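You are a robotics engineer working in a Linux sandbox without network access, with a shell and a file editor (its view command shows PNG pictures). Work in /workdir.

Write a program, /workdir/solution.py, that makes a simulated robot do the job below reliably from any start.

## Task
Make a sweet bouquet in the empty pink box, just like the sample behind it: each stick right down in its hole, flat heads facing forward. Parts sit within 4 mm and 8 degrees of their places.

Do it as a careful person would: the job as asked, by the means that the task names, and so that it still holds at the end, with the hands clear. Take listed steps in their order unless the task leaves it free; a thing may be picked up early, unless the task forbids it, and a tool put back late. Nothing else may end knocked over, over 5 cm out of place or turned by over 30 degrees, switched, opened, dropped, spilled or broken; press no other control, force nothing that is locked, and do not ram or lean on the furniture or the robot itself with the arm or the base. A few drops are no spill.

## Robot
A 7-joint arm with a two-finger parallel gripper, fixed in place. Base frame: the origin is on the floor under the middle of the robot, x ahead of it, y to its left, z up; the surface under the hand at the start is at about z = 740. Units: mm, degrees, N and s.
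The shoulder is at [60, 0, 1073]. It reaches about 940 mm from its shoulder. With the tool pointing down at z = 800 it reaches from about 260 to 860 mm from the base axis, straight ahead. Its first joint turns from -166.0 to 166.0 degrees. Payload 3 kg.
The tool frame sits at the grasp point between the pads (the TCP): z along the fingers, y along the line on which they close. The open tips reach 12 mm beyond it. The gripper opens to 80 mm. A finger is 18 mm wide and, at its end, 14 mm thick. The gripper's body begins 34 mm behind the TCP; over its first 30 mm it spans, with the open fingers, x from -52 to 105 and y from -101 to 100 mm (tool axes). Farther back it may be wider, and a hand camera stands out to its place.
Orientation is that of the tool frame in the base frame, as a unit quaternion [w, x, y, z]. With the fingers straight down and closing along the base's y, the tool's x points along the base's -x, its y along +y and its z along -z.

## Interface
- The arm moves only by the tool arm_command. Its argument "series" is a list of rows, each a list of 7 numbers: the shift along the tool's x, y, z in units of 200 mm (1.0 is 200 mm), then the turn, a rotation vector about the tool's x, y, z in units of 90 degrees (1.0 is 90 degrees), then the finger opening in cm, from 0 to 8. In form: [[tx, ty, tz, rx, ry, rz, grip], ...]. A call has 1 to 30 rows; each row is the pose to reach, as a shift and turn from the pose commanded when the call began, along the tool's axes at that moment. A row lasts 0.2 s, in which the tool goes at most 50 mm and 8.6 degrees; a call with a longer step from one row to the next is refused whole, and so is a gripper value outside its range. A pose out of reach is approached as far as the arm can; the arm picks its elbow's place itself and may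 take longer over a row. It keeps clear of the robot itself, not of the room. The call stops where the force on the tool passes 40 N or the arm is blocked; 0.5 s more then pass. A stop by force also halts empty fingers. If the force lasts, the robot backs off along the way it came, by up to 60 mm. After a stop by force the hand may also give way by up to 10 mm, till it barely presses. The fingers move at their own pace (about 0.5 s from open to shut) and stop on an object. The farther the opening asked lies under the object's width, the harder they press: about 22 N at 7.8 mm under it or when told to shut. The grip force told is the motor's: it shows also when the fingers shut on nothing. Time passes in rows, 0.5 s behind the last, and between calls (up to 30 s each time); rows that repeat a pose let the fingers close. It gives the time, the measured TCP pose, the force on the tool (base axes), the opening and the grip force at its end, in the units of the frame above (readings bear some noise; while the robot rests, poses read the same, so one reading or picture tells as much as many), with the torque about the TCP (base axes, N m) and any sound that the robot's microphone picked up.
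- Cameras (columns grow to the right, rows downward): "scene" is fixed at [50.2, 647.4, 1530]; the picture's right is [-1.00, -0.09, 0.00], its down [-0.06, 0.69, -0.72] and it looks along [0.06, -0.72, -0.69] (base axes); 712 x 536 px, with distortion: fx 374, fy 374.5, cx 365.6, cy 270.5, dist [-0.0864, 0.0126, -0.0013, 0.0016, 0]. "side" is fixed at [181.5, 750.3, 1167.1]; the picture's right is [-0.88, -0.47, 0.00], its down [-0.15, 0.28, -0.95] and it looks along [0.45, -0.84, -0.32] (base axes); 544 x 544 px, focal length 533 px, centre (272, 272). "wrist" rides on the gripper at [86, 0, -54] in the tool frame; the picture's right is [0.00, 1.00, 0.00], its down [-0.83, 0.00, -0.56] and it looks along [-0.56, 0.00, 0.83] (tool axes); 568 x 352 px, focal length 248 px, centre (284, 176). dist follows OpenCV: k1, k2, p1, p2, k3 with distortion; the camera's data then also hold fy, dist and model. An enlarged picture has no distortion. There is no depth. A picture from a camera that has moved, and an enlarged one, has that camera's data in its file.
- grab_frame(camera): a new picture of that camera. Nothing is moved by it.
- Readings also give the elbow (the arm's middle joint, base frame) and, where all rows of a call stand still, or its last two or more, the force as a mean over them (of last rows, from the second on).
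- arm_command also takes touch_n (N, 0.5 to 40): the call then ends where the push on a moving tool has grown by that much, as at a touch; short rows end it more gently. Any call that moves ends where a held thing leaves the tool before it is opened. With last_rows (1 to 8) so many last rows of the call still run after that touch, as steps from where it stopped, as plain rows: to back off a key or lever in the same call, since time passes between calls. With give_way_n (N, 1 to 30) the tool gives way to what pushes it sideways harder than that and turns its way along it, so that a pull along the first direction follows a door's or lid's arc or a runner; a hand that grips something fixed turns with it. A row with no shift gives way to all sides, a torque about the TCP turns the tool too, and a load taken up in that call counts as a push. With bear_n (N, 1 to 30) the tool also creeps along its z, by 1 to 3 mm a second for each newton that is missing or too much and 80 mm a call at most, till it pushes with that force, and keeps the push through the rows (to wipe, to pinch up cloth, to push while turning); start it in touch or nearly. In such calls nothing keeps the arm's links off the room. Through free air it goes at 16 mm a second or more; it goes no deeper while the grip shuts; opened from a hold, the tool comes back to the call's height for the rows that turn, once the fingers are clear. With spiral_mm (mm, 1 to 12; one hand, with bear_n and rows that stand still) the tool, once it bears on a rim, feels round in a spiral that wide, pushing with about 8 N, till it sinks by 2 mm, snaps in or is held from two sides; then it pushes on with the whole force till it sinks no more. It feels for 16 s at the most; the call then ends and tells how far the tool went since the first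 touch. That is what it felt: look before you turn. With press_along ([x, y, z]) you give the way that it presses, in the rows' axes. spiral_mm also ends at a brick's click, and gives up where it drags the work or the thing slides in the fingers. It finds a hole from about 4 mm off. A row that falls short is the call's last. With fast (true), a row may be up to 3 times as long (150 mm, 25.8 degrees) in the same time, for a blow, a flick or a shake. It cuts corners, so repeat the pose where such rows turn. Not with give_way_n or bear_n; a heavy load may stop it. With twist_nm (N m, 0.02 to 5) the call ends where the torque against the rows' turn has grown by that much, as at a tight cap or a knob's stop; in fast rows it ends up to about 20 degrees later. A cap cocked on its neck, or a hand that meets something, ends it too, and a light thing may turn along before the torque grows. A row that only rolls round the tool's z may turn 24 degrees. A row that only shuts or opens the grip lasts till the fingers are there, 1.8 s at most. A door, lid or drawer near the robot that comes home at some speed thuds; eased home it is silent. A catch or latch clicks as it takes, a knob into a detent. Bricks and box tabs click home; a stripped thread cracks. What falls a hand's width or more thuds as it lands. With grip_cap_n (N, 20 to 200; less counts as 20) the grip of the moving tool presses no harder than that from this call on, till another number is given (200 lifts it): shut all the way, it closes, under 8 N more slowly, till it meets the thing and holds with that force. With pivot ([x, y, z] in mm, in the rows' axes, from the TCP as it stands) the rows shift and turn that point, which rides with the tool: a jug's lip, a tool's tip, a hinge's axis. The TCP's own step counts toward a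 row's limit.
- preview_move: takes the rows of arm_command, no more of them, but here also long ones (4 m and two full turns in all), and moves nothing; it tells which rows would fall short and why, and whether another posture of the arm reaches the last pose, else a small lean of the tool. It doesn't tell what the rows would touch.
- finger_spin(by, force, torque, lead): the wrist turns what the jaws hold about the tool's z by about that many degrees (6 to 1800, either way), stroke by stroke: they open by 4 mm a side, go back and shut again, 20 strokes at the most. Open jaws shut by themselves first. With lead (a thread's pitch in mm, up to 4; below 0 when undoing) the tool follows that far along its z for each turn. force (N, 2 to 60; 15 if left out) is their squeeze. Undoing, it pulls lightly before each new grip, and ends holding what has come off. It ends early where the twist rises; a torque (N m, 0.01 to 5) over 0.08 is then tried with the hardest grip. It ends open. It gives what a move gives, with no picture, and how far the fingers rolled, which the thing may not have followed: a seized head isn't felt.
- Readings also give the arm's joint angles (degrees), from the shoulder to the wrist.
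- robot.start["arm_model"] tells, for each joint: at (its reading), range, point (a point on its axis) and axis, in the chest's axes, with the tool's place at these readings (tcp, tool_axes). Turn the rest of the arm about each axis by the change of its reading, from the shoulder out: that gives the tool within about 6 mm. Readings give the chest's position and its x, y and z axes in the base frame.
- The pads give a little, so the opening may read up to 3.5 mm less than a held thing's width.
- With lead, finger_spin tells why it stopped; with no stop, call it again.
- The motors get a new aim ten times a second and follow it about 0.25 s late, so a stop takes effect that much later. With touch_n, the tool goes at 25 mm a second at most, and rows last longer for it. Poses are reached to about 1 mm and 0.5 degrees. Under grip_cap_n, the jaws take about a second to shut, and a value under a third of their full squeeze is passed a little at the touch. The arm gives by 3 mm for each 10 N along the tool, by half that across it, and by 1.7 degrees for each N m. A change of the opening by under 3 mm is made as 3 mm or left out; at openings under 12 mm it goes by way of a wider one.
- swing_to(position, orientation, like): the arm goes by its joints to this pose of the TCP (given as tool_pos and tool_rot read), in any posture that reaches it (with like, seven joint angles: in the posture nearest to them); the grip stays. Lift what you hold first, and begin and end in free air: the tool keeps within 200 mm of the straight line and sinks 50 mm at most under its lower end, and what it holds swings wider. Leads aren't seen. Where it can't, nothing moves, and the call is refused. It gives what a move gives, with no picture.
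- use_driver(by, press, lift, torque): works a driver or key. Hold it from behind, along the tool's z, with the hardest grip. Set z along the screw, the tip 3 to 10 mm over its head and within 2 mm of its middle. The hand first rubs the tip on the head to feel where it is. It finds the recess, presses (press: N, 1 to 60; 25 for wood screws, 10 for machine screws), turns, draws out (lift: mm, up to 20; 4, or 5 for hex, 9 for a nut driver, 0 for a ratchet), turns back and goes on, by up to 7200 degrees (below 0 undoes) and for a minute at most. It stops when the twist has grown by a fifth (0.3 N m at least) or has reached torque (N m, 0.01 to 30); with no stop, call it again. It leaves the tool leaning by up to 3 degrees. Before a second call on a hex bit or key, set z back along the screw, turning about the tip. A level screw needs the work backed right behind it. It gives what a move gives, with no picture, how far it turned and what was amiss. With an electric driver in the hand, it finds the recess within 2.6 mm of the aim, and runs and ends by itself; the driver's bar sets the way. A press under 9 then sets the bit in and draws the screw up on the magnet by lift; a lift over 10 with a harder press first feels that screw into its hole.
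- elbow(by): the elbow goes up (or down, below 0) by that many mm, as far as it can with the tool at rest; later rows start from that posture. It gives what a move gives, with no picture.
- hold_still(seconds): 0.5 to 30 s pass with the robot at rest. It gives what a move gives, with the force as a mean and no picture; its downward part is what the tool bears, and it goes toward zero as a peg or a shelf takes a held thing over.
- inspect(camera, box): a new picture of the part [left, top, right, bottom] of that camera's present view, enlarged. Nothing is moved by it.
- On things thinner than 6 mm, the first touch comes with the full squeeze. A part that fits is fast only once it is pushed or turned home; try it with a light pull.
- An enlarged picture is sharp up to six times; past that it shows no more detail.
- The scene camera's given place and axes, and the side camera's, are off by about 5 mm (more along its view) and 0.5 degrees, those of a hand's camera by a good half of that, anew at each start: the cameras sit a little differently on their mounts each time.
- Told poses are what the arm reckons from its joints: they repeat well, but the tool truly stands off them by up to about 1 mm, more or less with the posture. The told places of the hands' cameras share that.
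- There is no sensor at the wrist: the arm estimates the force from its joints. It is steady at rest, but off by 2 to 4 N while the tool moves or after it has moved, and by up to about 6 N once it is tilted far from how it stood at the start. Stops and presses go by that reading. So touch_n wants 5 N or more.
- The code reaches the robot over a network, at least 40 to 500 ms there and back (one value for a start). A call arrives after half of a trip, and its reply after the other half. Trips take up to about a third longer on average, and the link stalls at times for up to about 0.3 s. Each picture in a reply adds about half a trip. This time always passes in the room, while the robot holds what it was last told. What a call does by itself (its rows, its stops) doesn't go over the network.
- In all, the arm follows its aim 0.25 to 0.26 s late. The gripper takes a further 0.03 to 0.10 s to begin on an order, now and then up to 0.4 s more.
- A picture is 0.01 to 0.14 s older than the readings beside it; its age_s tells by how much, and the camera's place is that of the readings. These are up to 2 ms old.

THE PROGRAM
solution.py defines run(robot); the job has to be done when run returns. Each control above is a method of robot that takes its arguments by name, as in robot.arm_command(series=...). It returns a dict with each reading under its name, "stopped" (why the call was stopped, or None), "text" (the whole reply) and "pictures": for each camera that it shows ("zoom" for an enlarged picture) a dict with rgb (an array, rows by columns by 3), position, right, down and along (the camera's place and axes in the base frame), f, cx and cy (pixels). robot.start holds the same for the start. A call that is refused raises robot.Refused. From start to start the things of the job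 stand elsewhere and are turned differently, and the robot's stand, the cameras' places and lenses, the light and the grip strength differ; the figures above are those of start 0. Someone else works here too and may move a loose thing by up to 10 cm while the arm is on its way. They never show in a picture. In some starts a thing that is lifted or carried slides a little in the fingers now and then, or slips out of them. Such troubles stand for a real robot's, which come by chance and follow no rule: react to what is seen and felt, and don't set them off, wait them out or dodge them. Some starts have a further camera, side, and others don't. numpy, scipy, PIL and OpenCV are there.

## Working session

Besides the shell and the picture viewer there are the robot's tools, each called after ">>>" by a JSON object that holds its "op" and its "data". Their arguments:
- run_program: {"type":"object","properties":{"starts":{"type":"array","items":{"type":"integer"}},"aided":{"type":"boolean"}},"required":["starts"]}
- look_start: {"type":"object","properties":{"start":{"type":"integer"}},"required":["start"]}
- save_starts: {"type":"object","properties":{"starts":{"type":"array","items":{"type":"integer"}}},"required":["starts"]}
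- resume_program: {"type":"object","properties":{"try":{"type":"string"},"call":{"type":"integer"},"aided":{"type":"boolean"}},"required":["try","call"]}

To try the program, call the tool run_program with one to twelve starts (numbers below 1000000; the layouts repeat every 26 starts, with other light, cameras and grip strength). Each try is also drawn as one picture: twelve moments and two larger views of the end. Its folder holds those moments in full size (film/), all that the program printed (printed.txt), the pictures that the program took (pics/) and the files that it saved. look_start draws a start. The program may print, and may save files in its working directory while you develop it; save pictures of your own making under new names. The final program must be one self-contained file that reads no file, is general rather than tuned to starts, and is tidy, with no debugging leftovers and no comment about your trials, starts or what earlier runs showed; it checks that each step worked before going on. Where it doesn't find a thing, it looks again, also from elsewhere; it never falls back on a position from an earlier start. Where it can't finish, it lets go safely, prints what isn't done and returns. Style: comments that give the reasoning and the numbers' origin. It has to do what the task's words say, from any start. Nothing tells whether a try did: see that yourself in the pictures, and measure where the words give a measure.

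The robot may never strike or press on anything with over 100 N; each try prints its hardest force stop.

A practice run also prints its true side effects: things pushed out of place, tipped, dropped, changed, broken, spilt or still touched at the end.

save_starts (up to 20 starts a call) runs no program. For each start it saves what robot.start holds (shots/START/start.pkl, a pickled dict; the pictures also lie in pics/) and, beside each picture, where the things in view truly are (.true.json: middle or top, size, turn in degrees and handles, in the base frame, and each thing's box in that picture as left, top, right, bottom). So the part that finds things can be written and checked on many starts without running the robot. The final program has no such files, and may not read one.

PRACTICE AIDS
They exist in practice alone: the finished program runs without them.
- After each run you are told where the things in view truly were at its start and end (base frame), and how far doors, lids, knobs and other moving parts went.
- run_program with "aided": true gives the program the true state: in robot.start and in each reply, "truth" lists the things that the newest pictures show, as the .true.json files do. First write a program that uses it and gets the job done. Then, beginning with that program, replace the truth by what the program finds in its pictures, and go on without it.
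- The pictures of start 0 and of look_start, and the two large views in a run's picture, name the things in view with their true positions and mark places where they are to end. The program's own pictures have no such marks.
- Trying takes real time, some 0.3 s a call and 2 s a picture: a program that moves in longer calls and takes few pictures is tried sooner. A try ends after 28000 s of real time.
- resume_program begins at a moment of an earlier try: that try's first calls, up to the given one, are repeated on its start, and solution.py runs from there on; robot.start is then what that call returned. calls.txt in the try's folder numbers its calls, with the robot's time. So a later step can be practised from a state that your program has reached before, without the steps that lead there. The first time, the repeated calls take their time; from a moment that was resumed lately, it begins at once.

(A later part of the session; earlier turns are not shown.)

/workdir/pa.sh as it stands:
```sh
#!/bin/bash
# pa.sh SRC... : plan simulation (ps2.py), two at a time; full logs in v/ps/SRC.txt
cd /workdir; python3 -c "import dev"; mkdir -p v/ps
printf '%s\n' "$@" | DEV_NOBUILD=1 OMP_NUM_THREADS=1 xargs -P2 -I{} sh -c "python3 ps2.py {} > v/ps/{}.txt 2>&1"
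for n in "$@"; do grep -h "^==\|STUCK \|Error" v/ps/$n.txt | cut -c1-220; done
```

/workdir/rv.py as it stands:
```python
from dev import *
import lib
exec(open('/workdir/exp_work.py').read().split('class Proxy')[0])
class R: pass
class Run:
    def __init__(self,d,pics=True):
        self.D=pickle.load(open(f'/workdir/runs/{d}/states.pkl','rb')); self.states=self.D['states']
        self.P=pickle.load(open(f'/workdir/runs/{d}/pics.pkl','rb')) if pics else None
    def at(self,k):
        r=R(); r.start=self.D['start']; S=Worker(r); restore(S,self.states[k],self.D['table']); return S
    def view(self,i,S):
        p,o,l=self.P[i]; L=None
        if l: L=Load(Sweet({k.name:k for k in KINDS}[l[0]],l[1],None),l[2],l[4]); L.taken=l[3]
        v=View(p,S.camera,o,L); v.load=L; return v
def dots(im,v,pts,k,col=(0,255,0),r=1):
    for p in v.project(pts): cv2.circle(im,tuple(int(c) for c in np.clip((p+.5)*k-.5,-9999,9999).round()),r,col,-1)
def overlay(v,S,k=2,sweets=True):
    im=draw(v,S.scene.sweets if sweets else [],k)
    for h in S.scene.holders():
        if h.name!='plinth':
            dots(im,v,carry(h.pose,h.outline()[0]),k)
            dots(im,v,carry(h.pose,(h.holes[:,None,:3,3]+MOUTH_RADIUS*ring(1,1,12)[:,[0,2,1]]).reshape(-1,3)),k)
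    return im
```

```bash
cd /workdir && ls && wc -l src/*.py && cat v/pa_r1.txt | tail -60; ps aux | grep -E "ps2|pa.sh" | head
```

```text
__pycache__
base.py
calls.py
col.py
dev.py
e1.py
ed.py
evalfit.py
exp_drag.py
exp_mn.py
exp_pre.py
exp_survey.py
exp_track.py
exp_work.py
gm.py
handview.py
he14.npy
inh2.py
inhand.py
lg.sh
lib.py
lib0.py
meas1.py
meas2.py
mem.py
mk.sh
mkkeys.py
mont.py
mos.py
mv.py
mv2.py
mv3.py
pa.sh
pics
plansim.py
prof.py
ps2.py
psall.sh
pv.py
resurvey.py
runs
rv.py
shots
solution.py
src
st.py
start0
stops.py
t.py
t0.py
t1.py
tab.py
v
why.py
why2.py
   105 src/a_geom.py
   169 src/b_arm.py
   184 src/c_things.py
   180 src/d_view.py
   216 src/e_find.py
   288 src/f_sweets.py
   201 src/g_room.py
   380 src/h_scene.py
   623 src/i_plan.py
   334 src/j_work.py
    24 src/k_run.py
  2704 total
agent     3462  0.0  0.1   5260  4196 ?        S    21:52   0:00 /bin/bash ./pa.sh r26 r27 r28 r29 r30 r31 r32 r33 r34 r35 r36 r37 r38 r39 r40 r41 r42 r43 r44 r45 r46 r47 r48 r49 r50 r51 r52 r53 r54 r55 r56 r57 r58 r59 r60 r61 r62 r63 r64 r65 r66 r67 r68 r69 r70 r71 r72 r73 r74 r75 r76 r77
agent     3479  0.0  0.0   3660  2408 ?        S    21:52   0:00 xargs -P2 -I{} sh -c python3 ps2.py {} > v/ps/{}.txt 2>&1
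agent     3541  0.0  0.1   5260  4248 ?        S    21:57   0:00 sh -c python3 ps2.py r36 > v/ps/r36.txt 2>&1
agent     3546  0.0  0.1   5260  4240 ?        S    21:59   0:00 sh -c python3 ps2.py r38 > v/ps/r38.txt 2>&1
agent     3561  0.0  0.0   4324  2684 ?        S    22:00   0:00 grep -E ps2|pa.sh
```

```bash
cd /workdir && cat mk.sh pa.sh && cat ps2.py
```

```text
#!/bin/bash
# mk.sh [MODE] : dev build; MODE = None | "'pre'" | "('017_start1',123)"
cd /workdir; (cat src/*.py exp_work.py; echo "MODE=${1:-None}") > solution.py; python3 -m py_compile solution.py && wc -l solution.py
#!/bin/bash
# pa.sh SRC... : plan simulation (ps2.py), two at a time; full logs in v/ps/SRC.txt
cd /workdir; python3 -c "import dev"; mkdir -p v/ps
printf '%s\n' "$@" | DEV_NOBUILD=1 OMP_NUM_THREADS=1 xargs -P2 -I{} sh -c "python3 ps2.py {} > v/ps/{}.txt 2>&1"
for n in "$@"; do grep -h "^==\|STUCK \|Error" v/ps/$n.txt | cut -c1-220; done
"""ps2.py q|v SRC...   SRC = run dir (state 0) | layout number | rSEED (random layout)"""
import sys; sys.path.insert(0,'/workdir')
from rv import *
def world(n):
    sc,W=scene_of(WORLDS[n]); r=R(); r.start=W['start']; arm=Arm(r); arm.aim=W['aim']; arm.robot=None; return Planner(arm,sc)
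def random_world(seed):
    rng=np.random.default_rng(seed); P=world(seed%26); sc=P.scene; front=sc.sample.pose[:3,1]
    for s in sc.sweets:
        if not s.holder:
            row={BALL:-1,SWIRL:0,BOW:0}.get(s.kind,1)
            c=[(abs((h.pose[:3,:3]@h.holes[k,:3,3])@h.pose[:3,1]*np.sign(h.pose[:3,1]@front)-61.7*row)+20*((k%3==1)!=(s.kind is BOW)),i,k) for i,h in enumerate(sc.stands) for k in sc.free_holes(h)]
            _,i,k=min(c); s.holder,s.hole=sc.stands[i],k; s.pose=s.holder.seat(k,s.kind)
    b0=sc.box.pose
    for _ in range(200):
        p=pose(turn(rng.uniform(0,360)*EZ),b0[:3,3]+(*rng.uniform(-40,40,2),0)); rim=carry(p,sc.box.outline()[0])-20*EZ
        if min(o.distance(rim).min() for o in sc.holders() if o is not sc.box)>8 and sc.table.distance(rim).min()>8: sc.box.pose=p; break
    right=max(sc.stands,key=lambda h:h.pose[:3,3]@sc.sample.pose[:3,0]); kit=[s for s in sc.sweets if s.colour!='purple']
    w=np.array([{BALL:1 if s.holder is right else .1,SWIRL:1 if s.holder is right else .5,TOFFEE:1 if s.holder is right else .6,STAR:.1,BOW:.15}[s.kind] for s in kit])
    loose=[kit[i] for i in rng.choice(len(kit),rng.integers(2,7),False,w/w.sum())]
    for s in loose: sc.sweets.remove(s)
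    for s in loose:
        ob=sc.obstacles(); home=s.holder; ontop=rng.random()<.13 and s.kind is not BALL
        for it in range(4000):
            ontop=ontop and it<1500
            rot=frame_of(turn(rng.uniform(0,360)*EZ)@EX,EZ)[:3,:3]; xy=s.pose[:2,3]+rng.normal(0,75,2)
            p=pose(rot,(*xy,sc.table.z+36*ontop+s.kind.half[1]+.3))
            if ontop and home.distance(p[:3,3]-20*EZ)>-5: continue
            if ob.sweet_room(s.kind,shifted(p,.5*EZ)[None])[0]>0 and np.linalg.norm(xy)<930 and min(sc.table.inside(p[:3,3]),sc.table.inside(carry(p,s.kind.tip)))>25: break
        s.pose,s.holder,s.hole=p,None,None; sc.sweets.append(s)
    return P
def source(src):
    if src.isdigit(): return world(int(src))
    if src[0]=='r': return random_world(int(src[1:]))
    P=Run(src,False).at(0).planner; P.arm.robot=None; return P
def apply(P,m,rng):
    sc,arm,s=P.scene,P.arm,m.sweet
    if isinstance(m,Drag):
        s.pose=m.place; P.detours[str(s)]+=1; arm.aim=shifted(m.tool,m.by+HOVER*EZ); return
    if s.holder and (s.holder,s.hole)==(m.spot.holder,m.spot.hole): P.rightings[s.hole]+=1; s.fault=0
    else:
        P.emptied[s.hole]+=s.holder is sc.box; P.detours[str(s)]+=m.spot.holder is not sc.box
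        s.fault=1.1*(s.kind is not BALL and not on_faces(s.kind,m.hold))
    s.pose,s.holder,s.hole=m.spot.pose,m.spot.holder,m.spot.hole; arm.aim=backed(s.pose@m.hold,HOVER)
    if not s.holder:
        s.pose=frame_of(unit(s.pose[:3,2]*(1,1,0)+1e-6*EX),EZ*(1 if s.pose[2,1]>=0 else -1),(*s.pose[:2,3],sc.table.z+s.kind.half[1]+.3))
        if s.kind is BALL: t=carry(s.pose,s.kind.tip); s.pose=pose(turn(rng.normal(0,15)*EZ),t)@pose(pos=-t)@s.pose
def simstate2(src,k):
    P=pickle.load(open(f'/workdir/v/ps/{src}.pkl','rb')); tb=P[0]; Q=pickle.loads(P[1][k]); Q.scene.table=tb; return Q
def sim(src,verbose):
    P=source(src); sc,arm=P.scene,P.arm; T=time.time(); n=0; log=[]; rng=np.random.default_rng(1); keep=[]; worst=0
    while n<60 and time.time()-T<800:
        t=time.time(); arm.reading={'joint angles':arm.model.posture(arm.aim[None])[0][0]}
        tb=sc.table; sc.table=None; keep.append(pickle.dumps(P)); sc.table=tb
        m=P.next_move()
        if not m: break
        log.append(f'{n:2d} '+describe(m)+f' {time.time()-t:.0f}s'); n+=1; apply(P,m,rng)
    pickle.dump((sc.table,keep),open(f'/workdir/v/ps/{src}.pkl','wb'))
    if sc.unfilled(): log.append(f'STUCK {sc.unfilled()} '+str([(str(s),s.holder and s.holder.name,s.pose[:3,3].round().tolist(),len(P.picks(s,sc.obstacles([s]))[0])) for s in sc.kit()]))
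    print('==',src,n,'moves',round(time.time()-T),'s','drags',sum('DRAG' in l for l in log),'table',sum('->table' in l for l in log),'emptied',sum(P.emptied.values()),'unsquared',[s.hole for s in sc.sweets if s.fault>1 and sc.placed(s)],'STUCK'*bool(sc.unfilled()))
    for l in log: print('  ',l)
if __name__=='__main__':
    for s in sys.argv[1:]: sim(s,True); sys.stdout.flush()
```

```bash
cd /workdir && sed -n 1,330p src/i_plan.py
```

```text
# ---------------------------------------------------------------- planning the moves

GAP = 4.0           # between each pad and the head while the open hand comes or goes
HOVER = 60.0        # the hand stops and looks this far back from a sweet
DRAW = HOLE_DEPTH + 22      # out of a hole, to where the tip is seen clear of the hole
DETOUR = 6.0        # what a second pick costs, against 9 for the least room allowed


class Grips:
    """Ways to hold a sweet: tool poses in its frame, the widths held and what each costs."""

    def __init__(self, holds, widths, costs):
        self.holds, self.widths, self.costs = np.array(holds), np.array(widths), np.array(costs)

    def __len__(self):
        return len(self.costs)

    def __getitem__(self, index):
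        return Grips(self.holds[index], self.widths[index], self.costs[index])

    def __add__(self, other):
        return Grips(*(np.concatenate([getattr(self, name), getattr(other, name)]) for name in ("holds", "widths", "costs")))

    def best(self, extra, count=None):
        """Those that stay possible with extra costs, the cheapest first."""
        costs = self.costs + extra
        return Grips(self.holds, self.widths, costs)[np.argsort(costs)[:np.isfinite(costs).sum()][:count]]


def flush(back, normal, beyond):
    """How far along a normal the TCP is when the finger's lowest corner (12 mm ahead of it and
    9 aside) reaches so far beyond: the way to take a thing off a level top with a leaning hand."""
    along = back @ normal
    return np.sign(along) * (12 * abs(along) + 9 * np.sqrt(max(1 - along ** 2, 0)) - beyond) * normal


def edge_choices(kind, tilts, rises, abouts, slides):
    """Grips on the rim of a flat head. Those with a rise stay that much short of the far face."""
    x, y, z = 2 * kind.half
    for tilt, rise in itertools.product(tilts, rises):
        back = turn(tilt * EX) @ EZ
        if rise is None or abs(tilt) >= 30:
            place = 3 * back if rise is None else flush(back, EY, y / 2 - rise)
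            cost = (1.5 if rise is None else 2 + rise / 3) + abs(tilt) / 30
            for about, slide in itertools.product(abouts if kind is SWIRL else (0,), slides):
                rot = turn(about * EY)          # a disc has many diameters
                slide *= 16 if kind is TOFFEE else 4
                yield (rot @ back, rot @ EX, rot @ (place + (slide + 7 * (kind is STAR)) * EZ), x,
                       cost + abs(about) / 25 + 2 * bool(slide))
            for side in (-1, 1) * (kind in (TOFFEE, BOW) and 45 <= abs(tilt)):  # lengthwise, beside the stick
                rot = turn(90 * EY)
                yield rot @ back, EZ, rot @ place + 14.5 * side * EX, z, cost + 6


def plain_choices(kind):
    """Yields the way back from the head, the line of closing, the TCP, the width and the cost.
    A grip on the flat faces from above is best, as it squares the head in the pads."""
    if kind is BALL:
        for about, tilt, roll in itertools.product(range(0, 360, 30), range(0, 121, 15), range(0, 180, 30)):
            rot = turn(about * EZ) @ turn(tilt * EY) @ turn(roll * EZ)
            if tilt or not about:
                yield rot[:, 2], rot[:, 1], 5 * rot[:, 2], 2 * kind.half[0], tilt / 30
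        return
    for tilt, depth in itertools.product(range(-90, 91, 15), (3, 9)):
        back = turn(tilt * EY) @ EZ
        if depth < kind.half[2] / 2:
            yield back, EY, depth * back, 2 * kind.half[1], abs(tilt) / 30
    yield from edge_choices(kind, range(-135, 136, 15), (None, 1.5), (0, -25, 25, -50, 50), (0,))


def tight_choices(kind):
    """More grips for a sweet that lies in a tight place, with its y upright: in finer steps,
    off the middle of the pads, and on the stick."""
    if kind is BALL:
        for about, tilt, slant in lattice(np.arange(0, 180, 7.5), range(-60, 61, 15), (-20, -10, 0, 10, 20)):
            rot = turn(-90 * EX) @ turn(about * EZ) @ turn(slant * EX) @ turn(tilt * EY)
            for aside, depth in ((0, 6), (-4, 6), (4, 6)):
                yield (rot[:, 2], rot[:, 1], rot @ (aside, 0, depth), 2 * kind.half[0],
                       1 + abs(aside) / 2 + angle_between(rot[:, 2], EZ) / 30)
    else:
        tilts = [side * tilt for side in (-1, 1) for tilt in range(40, 141, 10)]
        yield from edge_choices(kind, tilts, (1.5, 3.5), range(-50, 51, 10), (-1, 0, 1))
        for tilt, depth, slide in lattice(tilts, (0.1, 0.4), (-0.8, -0.55, -0.3, 0.3)):       # one that stands on its rim
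            back = turn(tilt * EY) @ EZ
            yield back, EY, kind.half * (depth * back + slide * EZ), 2 * kind.half[1], 1 + abs(tilt) / 30 + 3 * abs(slide)
    for below, about, tilt in lattice(np.arange(14, kind.reach - kind.neck - 5, 12), range(0, 360, 15), range(45, 181, 15)):
        rot, back = turn(about * EZ), turn(tilt * EX) @ EZ
        if kind is BALL or about % 45 == 0:
            yield (rot @ back, rot @ EX, rot @ flush(back, EY, 4.3) - (kind.neck + below) * EZ, 2 * STICK_RADIUS,
                   5 + below / 30 + tilt / 60 + abs(tilt - 90) / 20)


@functools.cache
def grips_of(kind, choices=plain_choices):
    """Each choice with the camera on either side, unless the hand itself would meet the sweet."""
    backs, closings, places, widths, costs = (np.array(column * 2) for column in zip(*choices(kind)))
    closings[len(closings) // 2:] *= -1
    grips = Grips(frame_of(-backs, closings, places), widths, costs)
    room = np.min([hand_to_balls(backed(grips.holds, by), grips.widths + 2 * GAP, kind.body) for by in (0, 15, 30)], 0)
    return grips[room > 1]


def usual_grips(kind, count):
    """The cheapest plain grips; of a ball's all that come from one side, as its seats turn every way."""
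    grips = grips_of(kind)
    return grips[(np.abs(grips.holds[:, 1, 2]) < 0.01) & (grips.holds[:, 0, 2] < 0.01)] if kind is BALL else grips.best(0, count)


def on_faces(kind, holds):
    """Whether grips close on the two flat faces of a head."""
    return (np.abs(holds[..., 1, 1]) > 0.9) & (holds[..., 2, 3] > -kind.neck)


def on_end(sweet):
    """Whether a loose sweet's stick slopes by over 20 degrees."""
    return abs(sweet.pose[2, 2]) > 0.35


def unseen(kind, holds):
    """Whether grips put the stick out of the camera's view (47 and 34 degrees to each side)."""
    seen = carry(inverse(holds @ MOUNT), [0.6 * kind.tip])[:, 0]
    return (np.abs(seen[:, :2]) > seen[:, 2:] * (1.07, 0.67)).any(1)


def tightness(room):
    """The cost of little room: none from 8 mm on. Under what is needed it is a last resort,
    since a finger may then land on something and has to try again."""
    return np.where(room < 0, np.inf, np.maximum(8 - room, 0) ** 2 / 4 + 12 * np.maximum(NEED - room, 0))


def leaning(tools):
    """The cost of a tool far from upright; level is the most that the table allows."""
    lean = angle_between(tools[:, :3, 2], -EZ)
    return np.where(lean > 92, np.inf, np.maximum(lean - 45, 0) / 15)


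class Spot:
    """A place for a sweet, with the way out of it."""

    def __init__(self, place, holder=None, hole=None, cost=0.0):
        self.pose, self.holder, self.hole, self.cost = place, holder, hole, cost
        self.out = DRAW * (place[:3, 2] if holder else EZ)


class Move:
    """One sweet's trip: how it is held and lifted, and where it goes."""

    def __init__(self, sweet, hold, width, out, spot, cost):
        self.sweet, self.hold, self.width, self.out, self.spot, self.cost = sweet, hold, width, out, spot, cost


def rate_grips(obstacles, grips, places, outs):
    """What it costs to use grips at places: the open hand comes in along its fingers, and
    the shut hand goes the way out (or the same in reverse). Infinite where it cannot."""
    tools = places @ grips.holds
    costs, tight = leaning(tools), np.zeros(len(grips))
    stages = [(backed(tools, by), 2 * GAP) for by in (0, HOVER / 3, HOVER * 2 / 3, HOVER)]
    stages += [(shifted(tools, share * outs), 0) for share in (0.5, 1)]
    for poses, gap in stages:
        alive = np.isfinite(costs + tight)
        if alive.any():
            room = obstacles.hand_room(poses[alive], grips.widths[alive] + gap)
            tight[alive] = np.maximum(tight[alive], tightness(room)) + 0.1 * tightness(room)
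    first = np.zeros((len(grips), 7))
    for stage in (0, 3, 5):
        alive = np.isfinite(costs + tight)
        if alive.any():
            room, q = obstacles.arm_room(stages[stage][0][alive])
            first[alive] = q if stage == 0 else first[alive]
            swing = np.abs(q - first[alive]).max(1)     # large near a singular posture
            room = np.minimum(room, 2 * obstacles.model.slack(q) - 6)   # corrections by eye take a few degrees
            costs[alive] += tightness(room - 2) / 3 + np.where(swing < 40, np.maximum(swing - 20, 0) / 4, np.inf)
            costs[alive] += np.maximum(np.abs(q[:, 4]) - 115, 0) / 20       # a wrist bent backward is hard to get to
    return costs + tight


def way_out(sweet, obstacles):
    """How a sweet is lifted: out of its hole, or as nearly straight up as takes it away from
    all that it touches. None if something lies on it."""
    if sweet.holder:
        ways = (sweet.holder.pose @ sweet.holder.holes[sweet.hole])[None, :3, 2]
    else:
        ways = [EZ] + [turn(about * EZ) @ turn(slant * EY) @ EZ for slant in (25, 50) for about in range(0, 360, 45)]
    body = sweet.body()[sweet.kind.body[:, 2] > HOLE_DEPTH + 4 - sweet.kind.reach] if sweet.holder else sweet.body()
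    for way in ways:
        room = obstacles.to_all(body[:, :3] + span(0, DRAW, 3)[:, None, None] * way) - body[:, 3]
        if (room > np.minimum(room[0], 1) - 2).all():       # a brush of 2 mm is within what is known
            return DRAW * way
    return None


def costs_at(spots, grips, obstacles):
    """For each spot, the least that any of the grips costs there."""
    if not spots or not len(grips):
        return np.full(len(spots), np.inf)
    spot, grip = lattice(range(len(spots)), range(len(grips))).T
    places, outs = np.array([one.pose for one in spots]), np.array([one.out for one in spots])
    return (grips.costs[grip] + rate_grips(obstacles, grips[grip], places[spot], outs[spot])).reshape(len(spots), -1).min(1)


def priced(spots, costs):
    for spot, cost in zip(spots, costs):
        spot.cost = cost
    return [spot for spot in spots if np.isfinite(spot.cost)]


def cheapest_moves(sweet, picks, out, spots, obstacles):
    """Pairs of grip and spot are tried in the order of the least that they could cost, till
    no cheaper one is to be had. Several grips are kept, as the arm may have no way to the best."""
    if not spots or not len(picks):
        return []
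    grip, spot = lattice(range(len(picks)), range(len(spots))).T
    places, outs, extras = (np.array([getattr(one, name) for one in spots])[spot] for name in ("pose", "out", "cost"))
    blind = unseen(sweet.kind, picks.holds) * np.where(on_faces(sweet.kind, picks.holds), DETOUR, 2 * DETOUR)
    # a long stick that is not held squarely may miss its hole, which does less harm in a stand
    shaky = 2 * DETOUR * (sweet.kind.reach > SWIRL.reach) * ~on_faces(sweet.kind, picks.holds)
    names = np.array([one.holder.name if one.holder else "table" for one in spots])[spot]
    known = picks.costs[grip] + extras + blind[grip] * (names != "table") + shaky[grip] * (names == "box")
    least = known + leaning(places @ picks.holds[grip])
    least, costs = least.reshape(len(picks), -1), np.full((len(picks), len(spots)), np.inf)
    each = max(3, 12 // len(picks))
    for count in range(80):
        kept = np.sort(costs, 1)[:, :each]
        least[least + 1.5 > kept[:, -1:]] = np.inf
        batch, found = np.argsort(least, None)[:min(np.isfinite(least).sum(), 150)], np.isfinite(kept[:, 0]).sum()
        if not len(batch) or found and count >= 20 or found > 3 and kept.min() < least.min() + 1.5:
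            break
        costs.flat[batch] = known[batch] + rate_grips(obstacles, picks[grip[batch]], places[batch], outs[batch])
        least.flat[batch] = np.inf
    moves = [Move(sweet, picks.holds[i], picks.widths[i], out, spots[j], costs[i, j])
             for i in range(len(picks)) for j in np.argsort(costs[i])[:each] if np.isfinite(costs[i, j])]
    return sorted(moves, key=lambda move: move.cost)[:12]


class Lane:
    """The room that the arm and a sweet need: the hand's poses, and the sweet's shifts."""

    def __init__(self, model, sweet, tools, opening, shifts):
        self.tools, self.openings = np.array(tools), np.full(len(tools), opening)
        self.swept = cKDTree((sweet.body()[:, :3] + shifts[:, None]).reshape(-1, 3))
        self.links = link_balls(model, model.posture(self.tools)[0])

    def blocked_by(self, kind, place):
        body = np.c_[carry(place, kind.body[:, :3]), kind.body[:, 3]]
        return (hand_to_balls(self.tools, self.openings, body).min() < 5 or self.swept.query(body[:, :3])[0].min() < 4
                or (cKDTree(body[:, :3]).query(self.links)[0] - LINK_RADII).min() < 10)


def grip_lanes(model, sweet, grips, out):
    """Yields the cost and the lane of each grip."""
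    for tool, width, cost in zip(sweet.pose @ grips.holds, grips.widths, grips.costs):
        tools = [backed(tool, by) for by in (0, 30, HOVER)] + [shifted(tool, out)]
        yield cost, Lane(model, sweet, tools, width + 2 * GAP, span(0.15, 1, 0.08)[:, None] * out)


class Drag:
    """A lying sweet that no grip can reach is pressed by the shut fingertips and drawn along."""

    def __init__(self, sweet, tool, place, cost):
        self.sweet, self.tool, self.place, self.cost = sweet, tool, place, cost
        self.by = (place - sweet.pose)[:3, 3]

    def lane(self, model):
        shifts = span(0, 1, 0.1)[:, None] * self.by
        tools = [shifted(self.tool, shift + height * EZ) for shift in shifts for height in (0, HOVER)]
        return Lane(model, self.sweet, tools, 0, np.r_[shifts, 8 * EZ[None]] + 3 * EZ)


def presses(sweet):
    """Tool poses with the lowest part of the shut fingertips (18 by 28 mm) on a head. They
    keep their hold on it up to a lean of 30 degrees."""
    rots = np.array([turn(about * EZ) @ turn(lean * EY) @ turn(roll * EZ) @ DOWN for lean in (0, 10, 20, 30)
                     for about in range(0, 360 if lean else 1, 30) for roll in range(0, 360, 30 if lean else 10)])
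    lowest = np.c_[np.clip(-10 * rots[:, 2, :2], -1, 1) * (9, 14), np.full(len(rots), 12)]
    top = (*sweet.pose[:2, 3], sweet.body()[:, 2].max())
    return pose(rots, top - (rots @ lowest[..., None])[..., 0])


def rate_presses(obstacles, tools):
    """What it costs to come straight down to these poses with the fingers shut, or to leave them."""
    costs = angle_between(tools[:, :3, 2], -EZ) / 15
    for height in (0, HOVER / 2, HOVER):
        alive = np.isfinite(costs)
        if alive.any():
            costs[alive] += tightness(obstacles.hand_room(shifted(tools[alive], height * EZ), 0)) / (1 + height / 20)
    for height in (0, HOVER):
        alive = np.isfinite(costs)
        if alive.any():
            costs[alive] += tightness(obstacles.arm_room(shifted(tools[alive], height * EZ))[0]) / 3
    return costs


def drawn_along(sweet, way, obstacles):
    """Yields the poses, every 10 mm, of a sweet drawn along by its head, for as long as it brushes
    no harder against anything than at first. A trailing stick that meets a block swings aside."""
    def rooms(place, measure):
        return measure(carry(place, body[:, :3]) + 2 * EZ) - body[:, 3]

    body, place = sweet.kind.body, sweet.pose
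    least = np.minimum(rooms(place, obstacles.to_all), 1) - 1
    for _ in range(24):
        place = shifted(place, 10 * way)
        under = place[:3, 3] - (sweet.kind.half[1] + 12) * EZ
        for _ in range(5):
            if (rooms(place, obstacles.to_solids) < least).any() and way @ place[:3, 2] > 0:
                place = pose(turn(3 * np.sign(np.cross(place[:3, 2], way)[2]) * EZ) @ place[:3, :3], place[:3, 3])
        if ((rooms(place, obstacles.to_all) < least - 1).any() or obstacles.to_solids(under[None])[0] > -6
                or obstacles.table.inside(under) < 50):
            return
        yield place


def straight_drags(sweet, obstacles):
    """The drags that the sweet and the hand can make, every 20 degrees and 30 mm."""
    tools = presses(sweet)
    costs = rate_presses(obstacles, tools)
    order = np.argsort(costs)[:min(np.isfinite(costs).sum(), 150)]
    tools, costs, drags = tools[order], costs[order], []
    for about in range(0, 360, 20) if len(tools) else ():
        alive, worst = np.arange(len(tools)), costs.copy()
        for count, place in enumerate(drawn_along(sweet, turn(about * EZ) @ EX, obstacles), 1):
            by = (place - sweet.pose)[:3, 3]
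            worst[alive] = np.maximum(worst[alive], tightness(obstacles.hand_room(shifted(tools[alive], by), 0)))
            alive = alive[np.isfinite(worst[alive])]
            if not len(alive):
                break
            if count % 3 == 0 or count == 2:
                best = alive[np.argsort(worst[alive])[:12]]
```

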